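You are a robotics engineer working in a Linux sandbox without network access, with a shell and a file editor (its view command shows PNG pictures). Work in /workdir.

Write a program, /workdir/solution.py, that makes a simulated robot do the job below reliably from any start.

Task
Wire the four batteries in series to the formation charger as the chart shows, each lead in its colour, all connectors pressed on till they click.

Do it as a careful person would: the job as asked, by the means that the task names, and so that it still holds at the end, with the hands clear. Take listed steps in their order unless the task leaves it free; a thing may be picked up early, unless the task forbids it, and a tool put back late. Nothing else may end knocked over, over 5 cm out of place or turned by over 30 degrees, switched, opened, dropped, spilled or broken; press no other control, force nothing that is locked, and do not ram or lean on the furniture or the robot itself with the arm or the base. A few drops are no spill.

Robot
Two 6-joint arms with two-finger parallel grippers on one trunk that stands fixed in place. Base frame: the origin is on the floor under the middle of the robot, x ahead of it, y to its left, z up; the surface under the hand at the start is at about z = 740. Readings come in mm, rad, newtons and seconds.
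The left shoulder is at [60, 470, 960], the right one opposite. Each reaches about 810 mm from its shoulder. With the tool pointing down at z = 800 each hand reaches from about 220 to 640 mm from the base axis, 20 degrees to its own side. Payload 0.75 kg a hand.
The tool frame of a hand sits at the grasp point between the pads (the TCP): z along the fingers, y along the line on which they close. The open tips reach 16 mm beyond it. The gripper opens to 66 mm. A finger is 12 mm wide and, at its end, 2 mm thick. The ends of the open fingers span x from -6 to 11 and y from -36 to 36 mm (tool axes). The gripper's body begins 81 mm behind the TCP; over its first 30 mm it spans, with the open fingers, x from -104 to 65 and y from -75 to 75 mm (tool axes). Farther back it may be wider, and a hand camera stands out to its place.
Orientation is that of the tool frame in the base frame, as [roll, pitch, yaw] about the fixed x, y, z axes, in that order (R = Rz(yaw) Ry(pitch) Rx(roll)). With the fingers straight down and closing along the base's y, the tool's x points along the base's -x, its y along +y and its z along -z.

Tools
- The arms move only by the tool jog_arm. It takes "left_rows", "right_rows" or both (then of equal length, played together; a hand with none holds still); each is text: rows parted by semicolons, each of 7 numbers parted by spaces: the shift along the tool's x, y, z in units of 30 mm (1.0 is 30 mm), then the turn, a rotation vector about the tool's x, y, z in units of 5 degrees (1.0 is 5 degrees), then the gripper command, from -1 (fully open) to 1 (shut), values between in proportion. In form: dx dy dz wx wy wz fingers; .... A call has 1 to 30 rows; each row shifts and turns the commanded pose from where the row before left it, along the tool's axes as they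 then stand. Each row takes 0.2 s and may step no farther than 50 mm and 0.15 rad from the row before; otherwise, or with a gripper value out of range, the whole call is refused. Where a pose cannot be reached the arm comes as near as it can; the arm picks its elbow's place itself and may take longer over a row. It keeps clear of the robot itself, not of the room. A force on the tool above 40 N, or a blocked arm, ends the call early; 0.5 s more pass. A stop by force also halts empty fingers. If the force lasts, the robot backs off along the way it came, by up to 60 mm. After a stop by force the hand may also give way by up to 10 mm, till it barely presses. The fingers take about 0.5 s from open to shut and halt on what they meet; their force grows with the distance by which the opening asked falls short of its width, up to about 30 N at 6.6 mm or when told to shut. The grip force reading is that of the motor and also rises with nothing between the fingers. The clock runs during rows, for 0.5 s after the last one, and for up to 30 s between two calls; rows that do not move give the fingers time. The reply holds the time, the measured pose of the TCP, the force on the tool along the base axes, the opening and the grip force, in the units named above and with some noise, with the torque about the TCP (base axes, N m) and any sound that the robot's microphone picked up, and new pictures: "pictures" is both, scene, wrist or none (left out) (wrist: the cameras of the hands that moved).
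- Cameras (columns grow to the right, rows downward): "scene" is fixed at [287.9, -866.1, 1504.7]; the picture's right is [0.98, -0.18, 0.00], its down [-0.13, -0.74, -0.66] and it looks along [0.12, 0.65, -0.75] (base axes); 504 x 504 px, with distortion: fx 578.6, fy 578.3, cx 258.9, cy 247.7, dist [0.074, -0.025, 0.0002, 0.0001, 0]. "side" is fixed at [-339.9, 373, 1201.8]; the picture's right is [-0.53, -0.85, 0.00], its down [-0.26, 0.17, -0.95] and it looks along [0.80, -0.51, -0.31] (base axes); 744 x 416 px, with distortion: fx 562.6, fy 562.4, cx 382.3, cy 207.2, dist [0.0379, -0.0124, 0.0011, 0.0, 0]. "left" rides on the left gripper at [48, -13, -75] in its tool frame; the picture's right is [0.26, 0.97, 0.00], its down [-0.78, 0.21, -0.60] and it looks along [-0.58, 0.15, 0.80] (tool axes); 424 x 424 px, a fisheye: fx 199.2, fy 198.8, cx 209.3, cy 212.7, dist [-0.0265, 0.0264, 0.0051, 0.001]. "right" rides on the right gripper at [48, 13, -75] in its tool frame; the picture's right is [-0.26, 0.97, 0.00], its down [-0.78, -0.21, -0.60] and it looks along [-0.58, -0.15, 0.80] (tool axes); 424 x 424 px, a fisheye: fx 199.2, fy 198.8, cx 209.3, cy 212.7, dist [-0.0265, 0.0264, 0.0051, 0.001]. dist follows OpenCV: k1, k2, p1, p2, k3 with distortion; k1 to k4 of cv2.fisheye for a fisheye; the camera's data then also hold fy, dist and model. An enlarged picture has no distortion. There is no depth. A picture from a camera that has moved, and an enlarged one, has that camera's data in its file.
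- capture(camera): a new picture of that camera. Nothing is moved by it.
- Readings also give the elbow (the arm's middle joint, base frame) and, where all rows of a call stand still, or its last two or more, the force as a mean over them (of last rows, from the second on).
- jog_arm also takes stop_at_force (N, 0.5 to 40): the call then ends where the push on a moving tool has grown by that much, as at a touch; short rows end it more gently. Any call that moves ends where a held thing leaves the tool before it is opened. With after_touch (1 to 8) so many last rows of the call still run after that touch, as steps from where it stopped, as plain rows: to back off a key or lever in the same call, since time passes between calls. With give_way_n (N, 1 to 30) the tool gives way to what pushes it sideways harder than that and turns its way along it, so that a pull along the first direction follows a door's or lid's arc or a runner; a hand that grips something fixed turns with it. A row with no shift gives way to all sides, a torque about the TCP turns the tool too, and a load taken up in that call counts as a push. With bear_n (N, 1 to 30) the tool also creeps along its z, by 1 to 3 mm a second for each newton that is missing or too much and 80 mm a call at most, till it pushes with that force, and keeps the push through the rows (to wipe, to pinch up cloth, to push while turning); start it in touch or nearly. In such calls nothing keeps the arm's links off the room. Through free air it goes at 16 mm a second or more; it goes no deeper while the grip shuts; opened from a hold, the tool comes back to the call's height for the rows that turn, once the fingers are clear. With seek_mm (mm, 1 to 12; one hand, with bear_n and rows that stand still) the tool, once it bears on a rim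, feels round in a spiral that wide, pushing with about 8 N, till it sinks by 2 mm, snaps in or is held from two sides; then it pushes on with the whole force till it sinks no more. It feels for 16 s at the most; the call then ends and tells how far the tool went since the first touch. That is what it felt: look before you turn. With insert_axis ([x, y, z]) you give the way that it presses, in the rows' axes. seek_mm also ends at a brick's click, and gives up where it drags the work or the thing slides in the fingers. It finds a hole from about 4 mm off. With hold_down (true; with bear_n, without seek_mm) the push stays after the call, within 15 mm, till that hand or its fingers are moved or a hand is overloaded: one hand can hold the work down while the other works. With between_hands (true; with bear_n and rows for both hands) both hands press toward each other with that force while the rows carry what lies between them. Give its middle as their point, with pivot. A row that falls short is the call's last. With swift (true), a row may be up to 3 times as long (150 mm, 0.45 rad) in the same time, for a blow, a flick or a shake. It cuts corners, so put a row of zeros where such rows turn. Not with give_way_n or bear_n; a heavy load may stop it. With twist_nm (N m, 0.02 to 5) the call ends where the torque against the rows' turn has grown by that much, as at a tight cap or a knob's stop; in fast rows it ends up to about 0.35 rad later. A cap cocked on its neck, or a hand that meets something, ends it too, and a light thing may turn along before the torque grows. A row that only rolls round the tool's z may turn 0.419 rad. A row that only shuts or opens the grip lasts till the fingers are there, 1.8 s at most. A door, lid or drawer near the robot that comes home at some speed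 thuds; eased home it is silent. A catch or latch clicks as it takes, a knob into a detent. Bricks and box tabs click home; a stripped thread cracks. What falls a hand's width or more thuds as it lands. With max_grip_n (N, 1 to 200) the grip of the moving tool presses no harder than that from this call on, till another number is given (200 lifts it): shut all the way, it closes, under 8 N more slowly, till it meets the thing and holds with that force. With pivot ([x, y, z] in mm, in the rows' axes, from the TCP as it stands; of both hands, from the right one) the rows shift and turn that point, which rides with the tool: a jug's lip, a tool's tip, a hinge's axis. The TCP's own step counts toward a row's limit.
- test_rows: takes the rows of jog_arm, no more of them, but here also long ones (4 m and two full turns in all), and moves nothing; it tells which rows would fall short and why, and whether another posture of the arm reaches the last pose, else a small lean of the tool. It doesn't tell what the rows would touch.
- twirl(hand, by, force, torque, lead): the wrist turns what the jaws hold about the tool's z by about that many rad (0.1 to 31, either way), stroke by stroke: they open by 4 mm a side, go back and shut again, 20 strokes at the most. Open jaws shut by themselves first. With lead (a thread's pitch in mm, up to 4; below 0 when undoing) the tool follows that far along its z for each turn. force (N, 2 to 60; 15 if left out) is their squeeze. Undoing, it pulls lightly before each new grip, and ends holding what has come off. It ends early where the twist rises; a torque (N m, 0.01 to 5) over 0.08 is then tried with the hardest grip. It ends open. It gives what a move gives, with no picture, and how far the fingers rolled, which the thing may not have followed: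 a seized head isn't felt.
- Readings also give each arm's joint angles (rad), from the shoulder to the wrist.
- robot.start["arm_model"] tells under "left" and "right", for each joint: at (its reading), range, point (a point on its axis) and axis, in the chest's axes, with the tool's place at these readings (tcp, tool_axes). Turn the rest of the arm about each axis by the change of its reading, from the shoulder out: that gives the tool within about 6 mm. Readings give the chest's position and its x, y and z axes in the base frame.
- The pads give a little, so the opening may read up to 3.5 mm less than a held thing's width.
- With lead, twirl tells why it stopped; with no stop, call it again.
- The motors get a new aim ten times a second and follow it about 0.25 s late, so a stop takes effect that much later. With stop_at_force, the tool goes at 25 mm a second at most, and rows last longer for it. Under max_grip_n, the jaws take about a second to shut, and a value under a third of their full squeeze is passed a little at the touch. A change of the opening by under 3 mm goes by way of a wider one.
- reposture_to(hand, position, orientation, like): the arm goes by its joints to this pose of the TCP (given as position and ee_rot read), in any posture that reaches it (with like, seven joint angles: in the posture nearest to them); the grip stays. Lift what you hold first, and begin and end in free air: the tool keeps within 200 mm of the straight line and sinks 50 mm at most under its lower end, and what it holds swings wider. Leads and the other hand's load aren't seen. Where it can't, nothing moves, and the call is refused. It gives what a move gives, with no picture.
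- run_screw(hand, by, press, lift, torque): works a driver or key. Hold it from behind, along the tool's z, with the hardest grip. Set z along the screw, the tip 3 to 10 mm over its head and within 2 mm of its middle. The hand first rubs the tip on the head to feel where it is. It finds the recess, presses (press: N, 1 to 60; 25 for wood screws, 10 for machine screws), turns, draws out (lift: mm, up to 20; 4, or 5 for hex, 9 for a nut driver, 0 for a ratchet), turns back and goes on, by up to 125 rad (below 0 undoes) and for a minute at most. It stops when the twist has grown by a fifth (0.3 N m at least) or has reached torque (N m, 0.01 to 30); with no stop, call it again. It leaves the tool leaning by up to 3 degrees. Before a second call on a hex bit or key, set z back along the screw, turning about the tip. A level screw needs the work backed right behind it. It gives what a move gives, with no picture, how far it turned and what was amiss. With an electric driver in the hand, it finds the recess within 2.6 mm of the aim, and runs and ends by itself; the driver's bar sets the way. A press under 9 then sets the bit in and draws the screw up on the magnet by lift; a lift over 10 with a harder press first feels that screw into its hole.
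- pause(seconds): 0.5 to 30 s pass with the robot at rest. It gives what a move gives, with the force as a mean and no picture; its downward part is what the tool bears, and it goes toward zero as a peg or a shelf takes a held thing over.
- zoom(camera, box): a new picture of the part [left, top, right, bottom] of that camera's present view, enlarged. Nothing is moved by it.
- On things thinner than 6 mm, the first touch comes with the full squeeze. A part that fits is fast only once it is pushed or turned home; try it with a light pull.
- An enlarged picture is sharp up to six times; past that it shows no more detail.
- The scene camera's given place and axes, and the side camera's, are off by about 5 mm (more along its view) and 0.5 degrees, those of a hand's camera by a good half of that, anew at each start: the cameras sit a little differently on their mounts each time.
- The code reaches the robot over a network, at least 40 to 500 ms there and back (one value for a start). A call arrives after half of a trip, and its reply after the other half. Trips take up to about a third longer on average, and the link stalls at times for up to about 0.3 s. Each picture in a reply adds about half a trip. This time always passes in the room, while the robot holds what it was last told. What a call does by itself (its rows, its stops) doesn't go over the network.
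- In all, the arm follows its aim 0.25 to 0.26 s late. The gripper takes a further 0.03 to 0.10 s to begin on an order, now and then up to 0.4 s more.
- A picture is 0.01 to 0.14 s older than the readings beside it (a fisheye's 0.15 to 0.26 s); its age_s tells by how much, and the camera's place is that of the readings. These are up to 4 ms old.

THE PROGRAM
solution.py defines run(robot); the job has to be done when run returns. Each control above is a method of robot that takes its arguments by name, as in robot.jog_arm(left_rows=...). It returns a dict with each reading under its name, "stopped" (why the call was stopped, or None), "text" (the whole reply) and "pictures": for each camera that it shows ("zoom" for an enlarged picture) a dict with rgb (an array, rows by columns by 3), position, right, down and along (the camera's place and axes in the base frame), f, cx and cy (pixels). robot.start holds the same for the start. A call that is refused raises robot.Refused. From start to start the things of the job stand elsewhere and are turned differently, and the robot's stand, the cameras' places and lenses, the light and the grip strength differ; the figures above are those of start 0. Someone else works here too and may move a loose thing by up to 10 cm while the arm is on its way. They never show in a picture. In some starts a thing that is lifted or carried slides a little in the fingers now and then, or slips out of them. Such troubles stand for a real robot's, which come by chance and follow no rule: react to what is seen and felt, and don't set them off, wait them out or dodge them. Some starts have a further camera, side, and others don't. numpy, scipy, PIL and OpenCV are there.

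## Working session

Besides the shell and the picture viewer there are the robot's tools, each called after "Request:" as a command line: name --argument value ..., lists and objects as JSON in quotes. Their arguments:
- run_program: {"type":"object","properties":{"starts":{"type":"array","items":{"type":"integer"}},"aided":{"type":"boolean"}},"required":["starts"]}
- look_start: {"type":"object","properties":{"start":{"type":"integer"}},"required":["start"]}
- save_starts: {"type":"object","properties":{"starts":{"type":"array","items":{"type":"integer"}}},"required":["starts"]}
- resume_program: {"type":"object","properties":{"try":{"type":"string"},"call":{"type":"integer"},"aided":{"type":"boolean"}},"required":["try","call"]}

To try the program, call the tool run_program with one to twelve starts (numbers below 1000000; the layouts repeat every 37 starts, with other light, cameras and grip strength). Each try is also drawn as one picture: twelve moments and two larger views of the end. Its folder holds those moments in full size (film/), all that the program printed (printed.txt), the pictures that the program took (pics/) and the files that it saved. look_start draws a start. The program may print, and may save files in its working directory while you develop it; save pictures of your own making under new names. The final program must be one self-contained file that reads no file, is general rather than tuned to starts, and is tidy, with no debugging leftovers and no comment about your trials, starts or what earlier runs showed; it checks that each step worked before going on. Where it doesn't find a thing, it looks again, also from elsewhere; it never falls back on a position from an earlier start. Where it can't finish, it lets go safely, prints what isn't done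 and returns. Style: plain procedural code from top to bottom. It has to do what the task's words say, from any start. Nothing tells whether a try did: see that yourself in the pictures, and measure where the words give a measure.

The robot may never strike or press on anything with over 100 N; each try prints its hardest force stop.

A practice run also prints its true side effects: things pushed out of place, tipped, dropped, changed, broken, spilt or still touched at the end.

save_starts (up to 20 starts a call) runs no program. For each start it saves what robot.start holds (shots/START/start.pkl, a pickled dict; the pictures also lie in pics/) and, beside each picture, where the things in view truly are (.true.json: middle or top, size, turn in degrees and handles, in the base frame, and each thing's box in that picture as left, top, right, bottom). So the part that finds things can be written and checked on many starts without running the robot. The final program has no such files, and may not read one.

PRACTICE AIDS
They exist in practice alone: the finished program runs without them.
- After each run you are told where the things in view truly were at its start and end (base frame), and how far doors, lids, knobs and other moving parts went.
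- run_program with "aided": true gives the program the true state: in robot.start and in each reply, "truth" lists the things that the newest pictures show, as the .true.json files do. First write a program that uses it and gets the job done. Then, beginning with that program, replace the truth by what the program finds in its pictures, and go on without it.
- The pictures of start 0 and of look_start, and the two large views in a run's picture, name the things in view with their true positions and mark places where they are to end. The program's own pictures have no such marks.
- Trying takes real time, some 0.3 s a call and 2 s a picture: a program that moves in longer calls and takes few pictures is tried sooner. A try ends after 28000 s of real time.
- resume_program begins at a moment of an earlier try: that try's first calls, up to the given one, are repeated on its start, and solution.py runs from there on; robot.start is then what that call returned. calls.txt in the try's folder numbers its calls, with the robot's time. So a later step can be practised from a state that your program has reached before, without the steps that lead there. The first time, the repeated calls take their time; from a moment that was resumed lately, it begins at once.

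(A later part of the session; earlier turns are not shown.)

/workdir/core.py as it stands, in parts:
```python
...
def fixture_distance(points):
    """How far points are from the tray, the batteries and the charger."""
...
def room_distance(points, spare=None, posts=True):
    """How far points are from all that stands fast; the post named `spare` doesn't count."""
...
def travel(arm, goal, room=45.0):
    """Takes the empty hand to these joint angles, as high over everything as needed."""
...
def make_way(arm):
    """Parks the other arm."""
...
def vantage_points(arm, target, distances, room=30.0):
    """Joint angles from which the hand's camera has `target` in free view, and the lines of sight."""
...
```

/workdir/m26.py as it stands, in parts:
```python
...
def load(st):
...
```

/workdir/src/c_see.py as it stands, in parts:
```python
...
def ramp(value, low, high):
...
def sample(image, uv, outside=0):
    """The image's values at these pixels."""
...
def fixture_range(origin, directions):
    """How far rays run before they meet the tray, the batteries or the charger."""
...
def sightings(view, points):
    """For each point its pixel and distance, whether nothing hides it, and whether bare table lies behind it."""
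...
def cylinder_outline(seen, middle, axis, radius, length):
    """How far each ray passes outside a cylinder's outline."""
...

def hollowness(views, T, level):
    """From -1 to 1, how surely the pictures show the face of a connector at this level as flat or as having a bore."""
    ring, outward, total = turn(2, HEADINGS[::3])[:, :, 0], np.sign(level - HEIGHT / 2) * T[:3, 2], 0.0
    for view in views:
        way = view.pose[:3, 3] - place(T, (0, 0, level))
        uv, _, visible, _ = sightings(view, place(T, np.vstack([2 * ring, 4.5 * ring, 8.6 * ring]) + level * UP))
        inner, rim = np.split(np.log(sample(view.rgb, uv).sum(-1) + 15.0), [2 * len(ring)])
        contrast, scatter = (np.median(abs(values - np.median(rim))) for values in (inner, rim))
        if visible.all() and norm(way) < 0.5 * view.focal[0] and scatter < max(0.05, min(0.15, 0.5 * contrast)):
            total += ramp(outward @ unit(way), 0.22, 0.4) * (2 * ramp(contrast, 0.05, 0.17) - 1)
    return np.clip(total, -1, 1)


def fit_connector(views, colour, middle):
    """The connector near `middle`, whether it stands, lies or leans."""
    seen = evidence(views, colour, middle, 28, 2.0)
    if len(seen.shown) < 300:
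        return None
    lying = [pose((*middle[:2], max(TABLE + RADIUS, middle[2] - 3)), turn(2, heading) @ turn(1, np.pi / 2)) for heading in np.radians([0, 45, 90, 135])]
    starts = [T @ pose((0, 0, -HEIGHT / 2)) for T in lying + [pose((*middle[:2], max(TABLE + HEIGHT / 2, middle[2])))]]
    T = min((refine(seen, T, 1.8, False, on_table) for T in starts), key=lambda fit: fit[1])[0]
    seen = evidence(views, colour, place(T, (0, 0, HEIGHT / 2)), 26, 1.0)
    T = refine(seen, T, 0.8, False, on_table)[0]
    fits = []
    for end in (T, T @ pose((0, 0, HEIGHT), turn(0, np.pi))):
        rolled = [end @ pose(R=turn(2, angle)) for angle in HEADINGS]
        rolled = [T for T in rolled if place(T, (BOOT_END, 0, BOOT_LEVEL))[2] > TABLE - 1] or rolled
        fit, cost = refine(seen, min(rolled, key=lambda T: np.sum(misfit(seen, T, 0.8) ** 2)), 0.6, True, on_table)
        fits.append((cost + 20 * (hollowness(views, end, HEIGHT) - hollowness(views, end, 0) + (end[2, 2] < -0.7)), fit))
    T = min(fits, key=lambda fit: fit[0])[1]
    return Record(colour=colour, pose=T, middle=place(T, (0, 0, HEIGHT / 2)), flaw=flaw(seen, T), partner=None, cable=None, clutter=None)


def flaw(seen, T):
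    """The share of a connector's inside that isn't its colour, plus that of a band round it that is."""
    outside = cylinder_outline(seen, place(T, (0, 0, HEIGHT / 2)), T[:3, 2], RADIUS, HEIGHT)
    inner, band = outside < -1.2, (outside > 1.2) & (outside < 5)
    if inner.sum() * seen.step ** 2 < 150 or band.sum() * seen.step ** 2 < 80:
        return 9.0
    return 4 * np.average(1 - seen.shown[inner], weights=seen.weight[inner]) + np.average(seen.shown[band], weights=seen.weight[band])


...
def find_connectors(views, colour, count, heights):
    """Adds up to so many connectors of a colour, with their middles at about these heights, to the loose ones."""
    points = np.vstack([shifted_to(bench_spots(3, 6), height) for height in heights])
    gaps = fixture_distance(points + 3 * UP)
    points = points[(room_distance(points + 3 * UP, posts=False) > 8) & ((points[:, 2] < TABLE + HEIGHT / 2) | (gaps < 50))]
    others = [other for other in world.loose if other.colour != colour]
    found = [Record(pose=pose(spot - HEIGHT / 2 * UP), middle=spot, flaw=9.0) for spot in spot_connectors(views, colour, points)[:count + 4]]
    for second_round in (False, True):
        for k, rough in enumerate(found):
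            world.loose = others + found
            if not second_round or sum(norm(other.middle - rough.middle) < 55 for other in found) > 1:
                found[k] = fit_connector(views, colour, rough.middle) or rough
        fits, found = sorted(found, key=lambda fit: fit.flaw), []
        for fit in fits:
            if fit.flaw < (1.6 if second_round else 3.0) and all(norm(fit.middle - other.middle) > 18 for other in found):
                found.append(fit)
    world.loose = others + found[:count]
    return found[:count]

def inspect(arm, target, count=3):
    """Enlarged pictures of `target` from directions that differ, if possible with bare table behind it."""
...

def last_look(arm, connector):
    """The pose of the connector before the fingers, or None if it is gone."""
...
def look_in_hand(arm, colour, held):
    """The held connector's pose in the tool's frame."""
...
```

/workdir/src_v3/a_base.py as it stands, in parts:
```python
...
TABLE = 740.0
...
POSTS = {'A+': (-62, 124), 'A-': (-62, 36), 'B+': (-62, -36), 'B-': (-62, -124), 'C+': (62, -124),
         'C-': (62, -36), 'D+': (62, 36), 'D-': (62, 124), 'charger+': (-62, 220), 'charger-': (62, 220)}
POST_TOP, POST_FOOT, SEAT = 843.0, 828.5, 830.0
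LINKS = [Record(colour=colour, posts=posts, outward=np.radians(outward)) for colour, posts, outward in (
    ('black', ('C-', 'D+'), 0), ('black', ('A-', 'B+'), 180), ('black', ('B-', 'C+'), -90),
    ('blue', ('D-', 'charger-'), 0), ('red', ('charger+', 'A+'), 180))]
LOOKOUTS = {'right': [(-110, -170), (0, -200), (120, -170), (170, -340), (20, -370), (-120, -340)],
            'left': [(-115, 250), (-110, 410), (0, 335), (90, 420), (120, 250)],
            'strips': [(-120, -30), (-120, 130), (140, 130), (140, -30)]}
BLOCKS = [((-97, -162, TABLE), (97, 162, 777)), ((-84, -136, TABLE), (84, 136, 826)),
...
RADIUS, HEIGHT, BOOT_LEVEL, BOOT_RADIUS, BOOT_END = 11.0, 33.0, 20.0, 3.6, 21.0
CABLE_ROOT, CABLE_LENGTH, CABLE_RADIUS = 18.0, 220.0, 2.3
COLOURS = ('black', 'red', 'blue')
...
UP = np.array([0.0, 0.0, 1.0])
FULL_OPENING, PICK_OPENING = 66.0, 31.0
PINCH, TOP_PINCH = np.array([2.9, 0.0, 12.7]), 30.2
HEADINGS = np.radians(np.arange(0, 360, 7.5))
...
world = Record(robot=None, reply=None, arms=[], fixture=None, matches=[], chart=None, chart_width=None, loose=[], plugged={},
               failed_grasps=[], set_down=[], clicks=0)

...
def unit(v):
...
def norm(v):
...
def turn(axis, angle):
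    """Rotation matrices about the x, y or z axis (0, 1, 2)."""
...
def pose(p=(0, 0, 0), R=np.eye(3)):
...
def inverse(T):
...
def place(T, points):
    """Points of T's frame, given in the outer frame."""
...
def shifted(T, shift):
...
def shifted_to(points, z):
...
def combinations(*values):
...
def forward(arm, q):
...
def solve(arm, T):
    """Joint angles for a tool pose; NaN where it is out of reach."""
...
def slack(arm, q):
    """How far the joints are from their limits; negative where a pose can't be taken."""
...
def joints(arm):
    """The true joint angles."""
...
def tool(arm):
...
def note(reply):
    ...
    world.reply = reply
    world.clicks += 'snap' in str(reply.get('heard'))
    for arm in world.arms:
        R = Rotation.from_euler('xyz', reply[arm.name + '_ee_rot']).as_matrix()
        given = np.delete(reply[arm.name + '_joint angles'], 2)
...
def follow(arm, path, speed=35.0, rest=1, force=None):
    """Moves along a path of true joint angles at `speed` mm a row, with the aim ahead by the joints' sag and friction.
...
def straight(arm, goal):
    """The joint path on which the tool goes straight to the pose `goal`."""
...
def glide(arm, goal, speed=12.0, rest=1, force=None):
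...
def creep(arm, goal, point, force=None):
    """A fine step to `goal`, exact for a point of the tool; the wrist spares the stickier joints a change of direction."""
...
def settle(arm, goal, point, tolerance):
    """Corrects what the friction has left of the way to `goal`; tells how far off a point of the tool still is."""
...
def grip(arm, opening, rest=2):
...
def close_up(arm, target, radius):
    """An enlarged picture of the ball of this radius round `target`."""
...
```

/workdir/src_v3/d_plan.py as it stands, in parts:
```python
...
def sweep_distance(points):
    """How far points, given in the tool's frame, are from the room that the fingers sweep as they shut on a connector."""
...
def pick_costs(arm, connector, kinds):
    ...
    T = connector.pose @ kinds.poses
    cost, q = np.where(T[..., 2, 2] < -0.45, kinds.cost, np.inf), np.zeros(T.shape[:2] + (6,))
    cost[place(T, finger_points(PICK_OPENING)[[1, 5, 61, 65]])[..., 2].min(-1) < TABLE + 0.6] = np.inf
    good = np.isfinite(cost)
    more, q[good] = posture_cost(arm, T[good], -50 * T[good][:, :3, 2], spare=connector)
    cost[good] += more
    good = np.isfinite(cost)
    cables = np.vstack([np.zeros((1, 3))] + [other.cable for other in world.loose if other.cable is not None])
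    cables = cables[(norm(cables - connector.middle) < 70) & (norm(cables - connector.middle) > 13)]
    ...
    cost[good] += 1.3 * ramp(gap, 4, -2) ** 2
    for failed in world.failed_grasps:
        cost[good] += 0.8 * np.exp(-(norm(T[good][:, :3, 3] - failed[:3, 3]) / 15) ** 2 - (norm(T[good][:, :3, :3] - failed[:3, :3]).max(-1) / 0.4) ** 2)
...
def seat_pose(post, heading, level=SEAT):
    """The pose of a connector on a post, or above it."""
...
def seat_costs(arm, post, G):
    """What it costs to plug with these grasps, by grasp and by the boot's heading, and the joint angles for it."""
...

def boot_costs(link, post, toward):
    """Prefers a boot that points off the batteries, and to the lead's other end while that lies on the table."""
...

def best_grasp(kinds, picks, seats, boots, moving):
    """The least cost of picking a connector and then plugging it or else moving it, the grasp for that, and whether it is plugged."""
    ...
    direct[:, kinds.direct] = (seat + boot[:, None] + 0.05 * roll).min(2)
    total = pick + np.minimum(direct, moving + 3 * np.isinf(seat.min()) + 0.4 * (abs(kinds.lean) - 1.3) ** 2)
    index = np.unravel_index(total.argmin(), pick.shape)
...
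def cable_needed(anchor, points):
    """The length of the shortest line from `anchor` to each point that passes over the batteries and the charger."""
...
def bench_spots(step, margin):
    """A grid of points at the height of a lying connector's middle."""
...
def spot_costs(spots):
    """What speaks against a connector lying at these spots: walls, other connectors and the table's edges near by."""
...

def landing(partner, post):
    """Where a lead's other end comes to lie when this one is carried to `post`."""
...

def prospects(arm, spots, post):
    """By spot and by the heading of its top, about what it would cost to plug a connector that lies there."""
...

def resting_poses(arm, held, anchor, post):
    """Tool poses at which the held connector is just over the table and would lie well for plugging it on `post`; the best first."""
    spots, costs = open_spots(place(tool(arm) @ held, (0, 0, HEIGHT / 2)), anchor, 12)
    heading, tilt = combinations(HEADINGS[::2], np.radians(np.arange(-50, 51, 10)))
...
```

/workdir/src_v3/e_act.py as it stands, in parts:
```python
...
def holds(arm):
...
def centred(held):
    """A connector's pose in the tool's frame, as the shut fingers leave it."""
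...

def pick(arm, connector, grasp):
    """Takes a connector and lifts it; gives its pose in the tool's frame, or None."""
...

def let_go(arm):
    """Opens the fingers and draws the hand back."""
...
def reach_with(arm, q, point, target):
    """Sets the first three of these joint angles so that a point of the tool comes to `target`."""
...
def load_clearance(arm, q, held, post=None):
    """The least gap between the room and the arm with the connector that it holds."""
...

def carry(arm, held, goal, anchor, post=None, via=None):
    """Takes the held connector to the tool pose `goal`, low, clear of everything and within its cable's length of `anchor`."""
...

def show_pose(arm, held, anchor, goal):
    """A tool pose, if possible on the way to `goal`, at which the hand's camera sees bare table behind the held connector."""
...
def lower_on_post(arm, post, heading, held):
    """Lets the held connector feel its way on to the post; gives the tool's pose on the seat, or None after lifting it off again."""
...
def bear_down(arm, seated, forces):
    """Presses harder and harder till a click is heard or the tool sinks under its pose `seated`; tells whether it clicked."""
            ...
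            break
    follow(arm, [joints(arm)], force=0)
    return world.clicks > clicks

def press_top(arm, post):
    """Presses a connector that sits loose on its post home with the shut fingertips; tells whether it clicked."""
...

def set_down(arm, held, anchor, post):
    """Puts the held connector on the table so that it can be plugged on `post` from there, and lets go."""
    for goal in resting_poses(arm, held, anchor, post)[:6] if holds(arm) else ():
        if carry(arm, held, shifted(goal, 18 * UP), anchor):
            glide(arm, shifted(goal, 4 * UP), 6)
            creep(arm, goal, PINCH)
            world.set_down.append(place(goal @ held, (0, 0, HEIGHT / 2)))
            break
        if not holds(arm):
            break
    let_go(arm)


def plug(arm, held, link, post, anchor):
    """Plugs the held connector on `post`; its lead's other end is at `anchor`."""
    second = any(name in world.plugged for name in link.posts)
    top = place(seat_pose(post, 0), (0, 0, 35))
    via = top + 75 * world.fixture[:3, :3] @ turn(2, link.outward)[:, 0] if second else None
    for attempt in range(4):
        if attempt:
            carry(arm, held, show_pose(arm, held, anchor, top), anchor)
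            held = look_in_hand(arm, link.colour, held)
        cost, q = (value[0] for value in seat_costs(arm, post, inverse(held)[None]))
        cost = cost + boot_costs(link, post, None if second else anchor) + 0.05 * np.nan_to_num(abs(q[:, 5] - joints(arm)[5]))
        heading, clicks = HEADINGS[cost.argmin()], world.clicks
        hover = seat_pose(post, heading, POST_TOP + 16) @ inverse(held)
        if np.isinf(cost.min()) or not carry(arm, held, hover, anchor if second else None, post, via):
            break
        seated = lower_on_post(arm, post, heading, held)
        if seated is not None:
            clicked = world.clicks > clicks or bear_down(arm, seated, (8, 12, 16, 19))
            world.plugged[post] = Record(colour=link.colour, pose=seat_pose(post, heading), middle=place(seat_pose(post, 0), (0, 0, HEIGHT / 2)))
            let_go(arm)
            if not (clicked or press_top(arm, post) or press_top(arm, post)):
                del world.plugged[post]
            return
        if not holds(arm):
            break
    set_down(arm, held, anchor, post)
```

View /workdir/view/clutter.png

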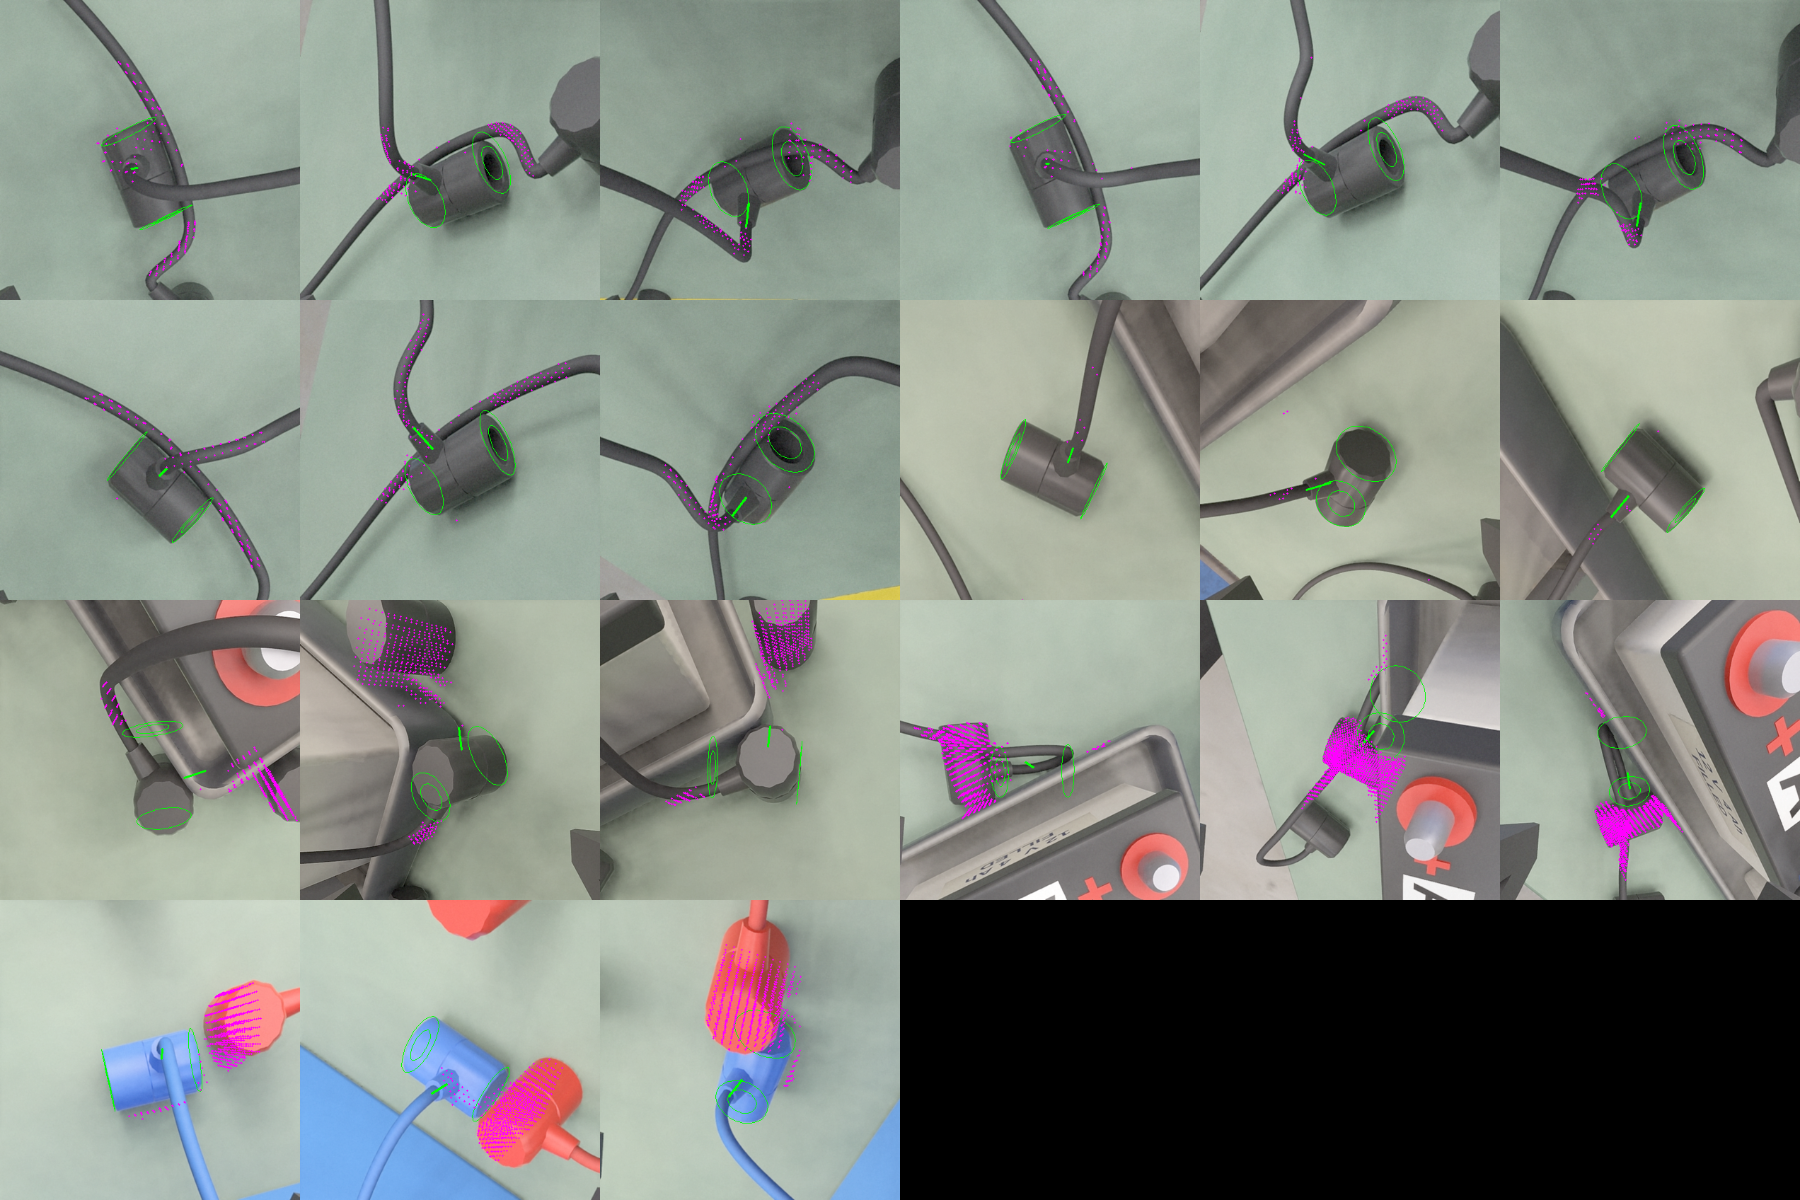

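```bash
cd /workdir && cat > r4.py <<'EOF'
exec(open('vis.py').read())
import json
FIXES=json.load(open('fixes.json'))
for s in range(37):
    L=[]
    for f in('scene','left','right','side'):
        try: A=json.load(open(f'shots/{s}/pics/000_{f}.true.json'))['things']
        except: continue
        for k,t in enumerate(A):
            P=A[k+1:k+3]
            if 'lead' in t['name'] and len(P)==2 and all('connector' in p['name'] for p in P) and P[0]['centre'] not in [l['centre'] for l in L]: L+=P
    o=np.array(FIXES[str(s)])
    print(s,o,' '.join((p['name'][:3] if k%2==0 else '')+'(%d,%d%s)'%(*(np.array(p['centre'][:2])-o),'' if p['tilt']<10 else '*') for k,p in enumerate(L)))
EOF
python3 r4.py
```

```text
0 [ 425 -150] red(13,382) (115,205) bla(-151,-273) (54,-229) bla(-141,-329) (64,-281) bla(74,-415) (-139,-389) blu(42,330) (80,476)
1 [475   0] red(123,467) (160,279) bla(-125,34) (-154,-62) bla(-143,-327) (65,-279) bla(-153,-385) (54,-341) blu(-88,361) (94,371)
2 [ 425 -150] red(51,384) (24,448) bla(132,-228) (10,-372) bla(242,-191) (117,-370) bla(-148,-382) (62,-333) blu(-142,372) (64,416)
3 [475   0] red(-151,316) (54,361) bla(-144,-278) (-14,-190) bla(-141,-328) (63,-283) bla(92,-171) (115,-129) blu(-140,371) (66,416)
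4 [525 -50] red(-151,317) (54,361) bla(-98,-284) (53,-230) bla(7,-246) (-149,-201) bla(-135,-360*) (19,-361*) blu(-141,372) (63,416)
5 [ 525 -100] bla(-201,-274) (4,-229) bla(-180,-339) (-34,-426) bla(-215,-123) (-94,-242)
6 [425   0] red(-150,317) (53,361) bla(170,-229) (89,-371) bla(158,-341) (13,-198) bla(31,-419) (-111,-412) blu(70,347) (119,456)
7 [ 475 -100] red(-150,315) (53,363) bla(-146,-271) (39,-222) bla(-142,-329) (67,-286) bla(-151,-384) (54,-340) blu(-144,372) (19,396*)
8 [425   0] red(-162,325) (47,360) bla(-151,-272) (51,-231) bla(-14,-423) (20,-390) bla(-151,-383) (54,-339) blu(-142,369) (65,417)
9 [ 425 -200] red(182,410) (235,435) bla(-151,-274) (54,-229) bla(-57,-287) (-49,-351) bla(95,-403) (81,-192) blu(-141,371) (63,416)
10 [ 475 -100] red(-151,317) (54,361) bla(-151,-273) (54,-229) bla(-141,-329) (64,-284) bla(-151,-383) (53,-340) blu(-141,371) (64,415)
11 [ 525 -100] red(-151,317) (54,361) bla(-150,-274) (54,-228) bla(-142,-328) (63,-283) bla(-150,-385) (54,-339) blu(-141,371) (64,416)
12 [ 525 -100] red(-146,317) (45,368) bla(-150,-275) (54,-229) bla(-146,-334*) (22,-288*) bla(-150,-384) (54,-339) blu(124,276) (59,461)
13 [ 525 -100] red(-151,317) (54,360) bla(24,-363) (5,-202) bla(-141,-328) (64,-283) bla(171,-365) (128,-385) blu(-16,345) (192,302)
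14 [ 475 -100] red(-121,138) (-156,317) bla(-113,-219) (26,-302) bla(-141,-329) (63,-284) bla(77,-301) (197,-350) blu(-141,373) (64,416)
15 [ 425 -200] red(-51,367) (53,361) bla(-152,-274) (54,-229) bla(112,-278) (226,-301) bla(102,-386) (106,-183) blu(-140,371) (64,418)
16 [425   0] red(152,246) (154,84) bla(136,34) (148,-47) bla(-141,-329) (64,-285) bla(121,-434) (95,-397) blu(-141,371) (64,416)
17 [ 475 -200] red(50,461) (-125,312) bla(-152,-273) (54,-229) bla(17,-371) (123,-194) bla(71,-306) (208,-173) blu(-141,372) (64,417)
18 [ 425 -100] red(-151,316) (53,361) bla(-151,-274) (54,-229) bla(-142,-328) (63,-285) bla(-97,-394) (77,-387) blu(-141,373) (64,415)
19 [ 425 -200] red(-151,316) (53,361) bla(-148,-73) (-112,-23) bla(-141,-328) (64,-284) bla(-151,-383) (53,-338) blu(149,366) (119,172)
20 [ 425 -100] red(-45,386) (53,360) bla(-152,-274) (54,-229) bla(157,-363) (179,-230) bla(0,-363) (-97,-387) blu(-141,371) (64,416)
21 [ 475 -100] red(-150,316) (54,361) bla(-134,-271*) (43,-236*) bla(-141,-328) (63,-284) bla(-130,-370) (36,-349) blu(-141,371) (64,416)
22 [ 475 -150] red(-131,287) (-173,259) bla(-151,-274) (53,-229) bla(-141,-328) (63,-285) bla(-151,-384) (53,-341) blu(61,349) (-32,453)
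23 [ 475 -100] bla(-150,-272) (50,-228) bla(-141,-328) (64,-285) bla(31,-196) (200,-129) blu(-141,372) (64,416)
24 [ 475 -150] red(-172,453) (-35,389) bla(-152,-273) (54,-229) bla(-141,-329) (63,-285) bla(-151,-383) (53,-339) blu(-141,371) (62,416)
25 [ 425 -100] red(-151,316) (54,361) bla(-151,-274) (54,-229) bla(150,-240) (0,-367) bla(-151,-384) (53,-339) blu(-142,372) (64,416)
26 [475   0] red(-151,317) (53,358) bla(-152,-273) (53,-230) bla(39,-274) (-3,-269) bla(-150,-384) (54,-339) blu(-140,373) (63,413)
27 [525   0] red(-151,317) (54,361) bla(-152,-274) (54,-229) bla(82,-172) (-43,-184) bla(-151,-383) (53,-339) blu(-142,372) (64,416)
28 [ 475 -100] red(-45,391) (53,361) bla(-150,-274) (55,-229) bla(-49,-258) (137,-345) bla(-151,-383) (53,-339) blu(-141,371) (64,416)
29 [ 475 -100] red(-126,382) (-161,209) bla(-152,-273) (54,-230) bla(-136,-330) (70,-283*) bla(33,-242) (37,-309) blu(-88,361) (93,371)
30 [475   0] red(-152,317) (54,361) bla(-133,-264) (44,-224) bla(177,-67) (93,-245) bla(111,-397) (253,-272) blu(129,407) (204,411)
31 [ 425 -100] red(-152,41) (-140,251) bla(-151,-273) (54,-229) bla(-13,-424) (-61,-296) bla(32,-246) (73,-463) blu(-138,372) (76,423*)
32 [ 425 -150] red(-142,355) (-134,221) bla(162,-185) (182,-124) bla(-141,-328) (64,-284) bla(-133,-111) (-144,-288) blu(-88,361) (93,372)
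33 [ 525 -150] red(-149,315) (53,362) bla(-11,-199) (-84,-368) bla(-141,-330) (64,-283) bla(-151,-383) (54,-339) blu(-142,371) (64,415)
34 [475 -50] red(-151,317) (54,361) bla(-151,-274) (53,-229) bla(-141,-329) (64,-285) bla(-151,-383) (53,-339) blu(-140,372) (64,416)
35 [475 -50] red(136,314) (140,191) bla(-151,-273) (54,-229) bla(-147,-306) (-135,-400) bla(-54,-364) (53,-338) blu(-140,371) (63,417)
36 [ 525 -100] red(-151,316) (55,360) bla(-152,-275) (54,-229) bla(-141,-329) (64,-285) bla(-151,-384) (54,-340) blu(-72,437) (160,447)
```

```bash
cd /workdir && python3 - <<'EOF'
def sub(path,pairs):
    s=open(path).read()
    for a,b in pairs:
        if isinstance(a,tuple):
            i=s.index(a[0]); j=s.index(a[1],i) if a[1] else len(s); s=s[:i]+b+s[j:]
        else:
            assert s.count(a)==1,(path,a,s.count(a)); s=s.replace(a,b)
    open(path,'w').write(s)

sub('src/a_base.py',[
(("LINKS = [","LOOKOUTS"),'''LINKS = [Record(colour=colour, posts=posts, outward=np.radians(outward), spots=None, setbacks=0) for colour, posts, outward in (
    ('blue', ('D-', 'charger-'), 0), ('red', ('charger+', 'A+'), 180),
    ('black', ('C-', 'D+'), 0), ('black', ('A-', 'B+'), 180), ('black', ('B-', 'C+'), -90))]
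'''),
("""            'strips': [(-120, -30), (-120, 130), (140, 130), (140, -30)]}""","""            'strips': [(-120, -30), (-120, 130), (140, 130), (140, -30)], 'posts': [(0, -110), (0, -20), (0, 120), (0, 210)]}"""),
("failed_grasps=[], set_down=[], clicks=0)","failed_grasps=[], tried=[], clicks=0, pops=0)"),
("    world.clicks += 'snap' in str(reply.get('heard'))\n","    world.clicks += 'snap' in str(reply.get('heard'))\n    world.pops += 'pop' in str(reply.get('heard'))\n"),
])

sub('src/c_see.py',[
(("    T = min(fits, key=lambda fit: fit[0])[1]","def flaw("),'''    T = min(fits, key=lambda fit: fit[0])[1]
    return connector_at(T, colour, flaw=flaw(seen, T), margin=abs(fits[0][0] - fits[1][0]))


'''),
("def hollowness(",'''def connector_at(T, colour, post=None, **more):
    return Record(pose=T, middle=place(T, (0, 0, HEIGHT / 2)), colour=colour, post=post, partner=None, cable=None, clutter=None, **more)


def hollowness('''),
("Record(pose=pose(spot - HEIGHT / 2 * UP), middle=spot, flaw=9.0) for spot","connector_at(pose(spot - HEIGHT / 2 * UP), colour, flaw=9.0) for spot"),
(("def inspect(","def last_look("),'''def inspect(arm, connector):
    """Three enlarged pictures of a connector that show it from above and from its ends, if possible with bare table behind it."""
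    target = connector.middle
    q, sight = vantage_points(arm, target, [150, 190], room=22)
    cameras = place(forward(arm, q), arm.mount[:3, 3])
    hidden, end_on = np.zeros(len(q)), np.minimum(abs(sight @ connector.pose[:3, 2]), 0.5)
    for offset in ((18, 0, 0), (-18, 0, 0), (0, 18, 0), (0, -18, 0), (0, 0, 18)):
        blocked = fixture_range(cameras, unit(target + offset - cameras))
        hidden += np.where(blocked < norm(target - cameras), 1.0, 0.25 * np.isfinite(blocked))
    views, used = [], []
    while len(used) < 3 and len(q):
        worth = np.minimum(np.min([norm(sight - other) for other in used], axis=0), 0.85) + end_on if used else -sight[:, 2]
        k = np.argmin(0.4 * hidden - worth + 0.1 * abs(q[:, 3]) + 0.08 * abs(q - joints(arm)).max(1))
        used.append(sight[k])
        if travel(arm, q[k], 30):
            views.append(close_up(arm, target, 48))
    return views


def find_clutter(views, connector):
    """Points round a connector at which the pictures show cables, its own among them, or other connectors."""
    across = np.arange(-35, 36, 2.5)
    points = connector.middle + np.column_stack(combinations(across, across, across[7:-3]))
    pro, contra = np.zeros((2, len(points)))
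    for view in views:
        uv, _, visible, bare = sightings(view, points)
        seen = Record(origin=np.broadcast_to(view.pose[:3, 3], points.shape), way=unit(points - view.pose[:3, 3]))
        beside = cylinder_outline(seen, connector.middle, connector.pose[:3, 2], RADIUS, HEIGHT) > 2
        shown = np.max([sample(view.maps[colour], uv) for colour in COLOURS], axis=0) > 110
        pro += visible * np.where(beside, bare & shown, 0.5)
        contra += visible & beside & ~shown
    return points[(pro >= len(views) / 2 + 0.5) & (contra == 0) & (points[:, 2] > TABLE + 1) & (fixture_distance(points) > 3)]


def examine(arm, connector):
    """Improves a connector's pose from close by; tells whether it is still there."""
    make_way(arm)
    arm.opening, views = FULL_OPENING, []
    for _ in range(2):
        views += inspect(arm, connector)
        fit = fit_connector(views, connector.colour, connector.middle)
        if fit is None or fit.flaw > 1.3 or norm(fit.middle - connector.middle) > 14:
            return False
        connector.pose, connector.middle, connector.flaw = fit.pose, fit.middle, fit.flaw
        if fit.margin > 15:
            break
    connector.clutter = find_clutter(views, connector)
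    return True


'''),
])

sub('src/d_plan.py',[
(("    cables = np.vstack([np.zeros((1, 3))]","    for failed in"),'''    clutter = connector.clutter
    if clutter is None:
        clutter = np.vstack([np.zeros((1, 3))] + [other.cable for other in world.loose if other.cable is not None])
    clutter = clutter[(norm(clutter - connector.middle) < 70) & (norm(clutter - connector.middle) > 13)]
    depths = ramp(sweep_distance(place(inverse(T[good]), clutter[::len(clutter) // 400 + 1])), 5, -1) ** 2
    cost[good] += 1.2 * depths.max(-1, initial=0) + 0.8 * np.minimum(depths.sum(-1) / 12, 1)
'''),
("    cost, q = np.where(T[..., 2, 2] < -0.45, kinds.cost, np.inf), np.zeros(T.shape[:2] + (6,))\n",
 "    cost, q = np.where(T[..., 2, 2] < -0.45, kinds.cost, np.inf), np.zeros(T.shape[:2] + (6,))\n    if connector.post is not None and connector.clicked:\n        cost[:, kinds.level == TOP_PINCH] += 2\n"),
(("def boot_costs(","def best_grasp("),'''def ends_on(link):
    """The connectors that are on a link's posts."""
    return [world.plugged[post] for post in link.posts if post in world.plugged]


def boot_costs(link, post, anchor):
    """Prefers a boot that points off the batteries and not away from the lead's other end, or the cable may get under the rim."""
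    way = place(inverse(world.fixture), anchor)[:2] - POSTS[post]
    toward = np.cos(HEADINGS - np.arctan2(way[1], way[0]))
    return 0.12 * (1 - np.cos(HEADINGS - link.outward)) + (1.5 * ramp(toward, 0.1, -0.95) if ends_on(link) else 0.4 * (1 - toward))


'''),
("moving + 3 * np.isinf(seat.min()) + 0.4 * (abs(kinds.lean) - 1.3) ** 2)","moving + 3 * np.isinf(seat.min()) + 0.4 * (abs(kinds.lean) - 1.3) ** 2 + 0.05 * np.nan_to_num(pick_q[..., 5]) ** 2)"),
(("def landing(","def prospects("),'''def crowding(spots, others):
    """What it costs that these connectors and their cables lie near the spots."""
    cost = np.zeros(len(spots))
    for other in others:
        cost += 2 * ramp(norm(spots - other.middle), 85, 25) ** 2
        if other.cable is not None:
            cost += 0.4 * ramp(cKDTree(other.cable).query(spots)[0], 45, 15)
    return cost


def open_spots(anchor, shortest, longest, others, here):
    """Spots on the table with room round them that take this much cable from `anchor`, if possible near `here`, and their costs."""
    spots = bench_spots(10, 25)
    spots = spots[(norm(spots - anchor) < CABLE_LENGTH + 100) & (room_distance(spots + 20 * UP) > 25)]
    needed = cable_needed(anchor, spots)
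    cost = spot_costs(spots) + crowding(spots, others) + 0.001 * norm(spots - here) + np.maximum(0.01 * (shortest - needed), 0.06 * (needed - longest)).clip(0)
    chosen = []
    for _ in range(14):
        chosen.append(np.argmin(cost + 100 * (norm(spots[:, None] - spots[chosen]) < 32).any(1)))
    return spots[chosen], cost[chosen]


'''),
("def resting_poses(",'''def laying_spots(link, post):
    """Spots where a lead's other end may lie once this one is on `post`, and about what it would cost to plug it from there."""
    top, other_post = place(seat_pose(post, 0), (0, 0, BOOT_LEVEL)), link.posts[post == link.posts[0]]
    spots, cost = open_spots(top, 195, 215, [], top)
    return spots, cost + 0.6 * np.minimum(*(prospects(arm, spots, other_post) for arm in world.arms)).mean(1)


def covering(link, others):
    """What it costs that the cable of a link will hang over these connectors."""
    middle = np.append(np.mean([POSTS[post] for post in link.posts], axis=0), TABLE + RADIUS) + 70 * turn(2, link.outward)[:, 0]
    return sum(1.5 * ramp(norm(other.middle - place(world.fixture, middle)), 110, 60) for other in others) * (link.posts != ('B-', 'C+'))


def choose_spot(arm, link, post, connector):
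    """Where to lay the other end of a connector's lead before plugging this one on `post`, and what this choice of lead costs."""
    (spots, cost), others = link.spots[post], [other for other in world.loose if other is not connector and other is not connector.partner]
    cost = cost + crowding(spots, others) + 0.02 * np.maximum(norm((spots - arm.shoulder)[:, :2]) - 620, 0)
    cost += sum(0.5 * ramp(norm(spots - spot), 50, 20) for spot in world.tried)
    own = 0.2 * spot_costs(connector.middle[None])[0] + sum(0.8 * (norm(connector.middle - spot) < 25) for spot in world.tried)
    return spots[cost.argmin()], cost.min() + own + covering(link, others)


def resting_poses('''),
("open_spots(place(tool(arm) @ held, (0, 0, HEIGHT / 2)), anchor, 12)","open_spots(anchor, 0, 195, world.loose, place(tool(arm) @ held, (0, 0, HEIGHT / 2)))"),
])

sub('src/e_act.py',[
(("def pick(","def let_go("),'''def take(arm, connector, grasp):
    """Shuts the fingers on a connector; gives its pose in the tool's frame, or None."""
    goal = connector.pose @ grasp
    stand_off = next((T for T in (shifted(goal @ pose((0, 0, -50)), rise * UP) for rise in (30, 15)) if slack(arm, solve(arm, T)) > 0), goal @ pose((0, 0, -50)))
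    world.failed_grasps.append(goal)
    make_way(arm)
    arm.opening = PICK_OPENING
    if not (travel(arm, solve(arm, stand_off), 25) and glide(arm, goal @ pose((0, 0, -50))) and glide(arm, goal @ pose((0, 0, -27)), rest=2)):
        return None
    seen = connector.pose if connector.post else last_look(arm, connector)
    if seen is not None:
        goal = seen @ grasp
        settle(arm, goal @ pose((0, 0, -22)), PINCH, 1.0)
        glide(arm, goal @ pose((0, 0, -3)), 6)
        if norm(tool(arm)[:3, 3] - goal[:3, 3]) < 8 and settle(arm, goal, PINCH, 0.6) < 2:
            grip(arm, 0, 5)
            if holds(arm):
                return centred(inverse(tool(arm)) @ seen)
    let_go(arm)
    return None


def lift(arm):
    """Lifts what the fingers have taken; lets go if it doesn't come along."""
    if glide(arm, shifted(tool(arm), 32 * UP), 8, force=0) and holds(arm):
        world.failed_grasps.pop()
        return True
    let_go(arm)
    return False


'''),
(("def carry(","def show_pose("),'''def carry(arm, held, goal, anchor, post=None, vias=()):
    """Takes the held connector to the tool pose `goal`, clear of everything and within its cable's length of `anchor`.

    The cable's root goes by way of `vias`; the wrist turns at the first of them, where the cable hangs down from the hand.
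    """
    ends, point = np.array([joints(arm), solve(arm, goal)]), place(held, CABLE_HANGS)
    a, b = place(forward(arm, ends), point)
    paths = [(6.0 * bool(vias) + 0.015 * norm(b - a), np.vstack([ends[:1], straight(arm, goal)]))]
    for height in (0, 805, 877, 892, 912, 935, 965):
        over_a, over_b = (shifted_to(p, max(height, p[2])) for p in (a, b))
        for penalty, detour in [(0.5, [])] if not vias else [(0.5, [vias[0], *vias]), (0.5 + 0.04 * norm(vias[0] - a) + 4, [])]:
            corners, leg = np.array([a, over_a, *detour, over_b, b]), 2 if detour else 1
            part = np.linspace(0, len(corners) - 1, 16 * len(corners) - 15)
            line = np.column_stack([np.interp(part, np.arange(len(corners)), column) for column in corners.T])
            for choice, window in enumerate(((leg, leg + 1), (leg - 0.7, leg + 0.7), (leg + 0.3, len(corners) - 1.9))):
                q = reach_with(arm, ends[0] + ramp(part, *window)[:, None] * (ends[1] - ends[0]), point, line)
                short = norm(place(forward(arm, q), point) - line).max()
                paths.append((penalty + 0.3 * choice + 0.02 * short + 0.015 * norm(np.diff(corners, axis=0)).sum(), np.vstack([q[:-1], ends[1:]])))
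    best = None
    for cost, q in paths:
        if slack(arm, q).min() > -0.08 and abs(np.diff(q, axis=0)).max() < 0.6 and (best is None or cost < best[0]):
            gaps, line = load_clearance(arm, q, held, post), place(forward(arm, q), point)
            needed = np.minimum(12, np.minimum(gaps[0] + 0.15 * norm(line - a), gaps[-1] + 0.15 * norm(line - b)))
            stretch = cable_needed(anchor, line) if anchor is not None else np.zeros(1)
            cost += 2 * max((needed - gaps).max(), 0) + 0.5 * max(stretch.max() - max(stretch[0], stretch[-1], CABLE_LENGTH - 10), 0)
            if best is None or cost < best[0]:
                best = cost, q, gaps.min() - min(gaps[0], gaps[-1], 2)
    return best is not None and best[2] > -2 and follow(arm, best[1], 20.0, rest=2) and holds(arm)


'''),
("    follow(arm, [joints(arm)], force=0)\n","    follow(arm, [joints(arm)], force=4)\n"),
(("def set_down(",None),'''def set_down(arm, held, anchor, post):
    """Puts the held connector on the table so that it can be plugged on `post` from there, and lets go; gives the place."""
    for goal in resting_poses(arm, held, anchor, post)[:6] if holds(arm) else ():
        vias = [anchor + 170 * UP] if abs(solve(arm, goal) - joints(arm))[5] > 1.6 else []
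        if carry(arm, held, shifted(goal, 18 * UP), anchor, vias=vias):
            glide(arm, shifted(goal, 4 * UP), 6)
            creep(arm, goal, PINCH)
            break
        if not holds(arm):
            break
    spot = shifted_to(place(tool(arm) @ held, (0, 0, HEIGHT / 2)), TABLE + RADIUS)
    let_go(arm)
    return spot


def choose_heading(arm, held, link, post, anchor):
    """The best heading of the boot on `post`, and the tool's pose over the post for it."""
    cost, q = (value[0] for value in seat_costs(arm, post, inverse(held)[None]))
    cost = cost + boot_costs(link, post, anchor) + 0.05 * np.nan_to_num(abs(q[:, 5] - joints(arm)[5]))
    heading = HEADINGS[cost.argmin()]
    return heading, seat_pose(post, heading, POST_TOP + 16) @ inverse(held) if np.isfinite(cost.min()) else None


def lay(arm, held, link, post, source, spot):
    """Lifts the held connector till its lead's other end, now at `source`, hangs free, and lowers that end on to `spot`."""
    hover, point = choose_heading(arm, held, link, post, spot)[1], place(held, CABLE_HANGS)
    if hover is None:
        return False
    track = np.vstack([np.linspace(place(tool(arm), point), source, 20), np.linspace(source, spot, 20)])
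    height = CABLE_LENGTH + (945 if fixture_distance(shifted_to(track, TABLE + RADIUS)).min() < 3 else 825)
    q = reach_with(arm, solve(arm, hover)[None], point, spot[None] + (CABLE_LENGTH + 5) * UP)[0]
    return carry(arm, held, forward(arm, q), None, vias=[shifted_to(source, height), shifted_to(spot, height)])


def plug(arm, held, link, post, anchor):
    """Puts the held connector on `post` and presses it home; its lead's other end is at `anchor`. Tells whether it is on the post."""
    for attempt in range(4):
        if attempt and holds(arm):
            carry(arm, held, show_pose(arm, held, anchor, seat_pose(post, 0, POST_TOP + 25)[:3, 3]), anchor)
            held = look_in_hand(arm, link.colour, held)
        heading, hover = choose_heading(arm, held, link, post, anchor)
        vias = [anchor + 175 * UP, place(seat_pose(post, heading), (85, 0, 70))] if ends_on(link) else []
        if hover is None or not holds(arm) or not carry(arm, held, hover, anchor, post, vias):
            break
        clicks = world.clicks
        seated = lower_on_post(arm, post, heading, held)
        if seated is not None:
            if world.clicks == clicks:
                bear_down(arm, seated, (8, 12, 16, 19))
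            world.plugged[post] = connector_at(seat_pose(post, heading), link.colour, post, far_end=anchor, bystanders=[other.middle for other in world.loose])
            let_go(arm)
            for _ in range(2):
                if world.clicks == clicks:
                    press_top(arm, post)
            world.plugged[post].clicked = world.clicks > clicks
            return
    put_back(arm, held, link, post, anchor)
'''),
])
EOF
grep -n "return clicked\|clicked" src/e_act.py
```

```text
148:    """Presses harder and harder till a click is heard or the tool sinks under its pose `seated`; tells whether it clicked."""
161:    """Presses a connector that sits loose on its post home with the shut fingertips; tells whether it clicked."""
165:    seated, clicked = seat_pose(post, HEADINGS[heading]) @ G[kind], False
171:        clicked = bear_down(arm, seated, (7, 12, 17, 22, 27, 31))
173:    return clicked
230:            world.plugged[post].clicked = world.clicks > clicks
```

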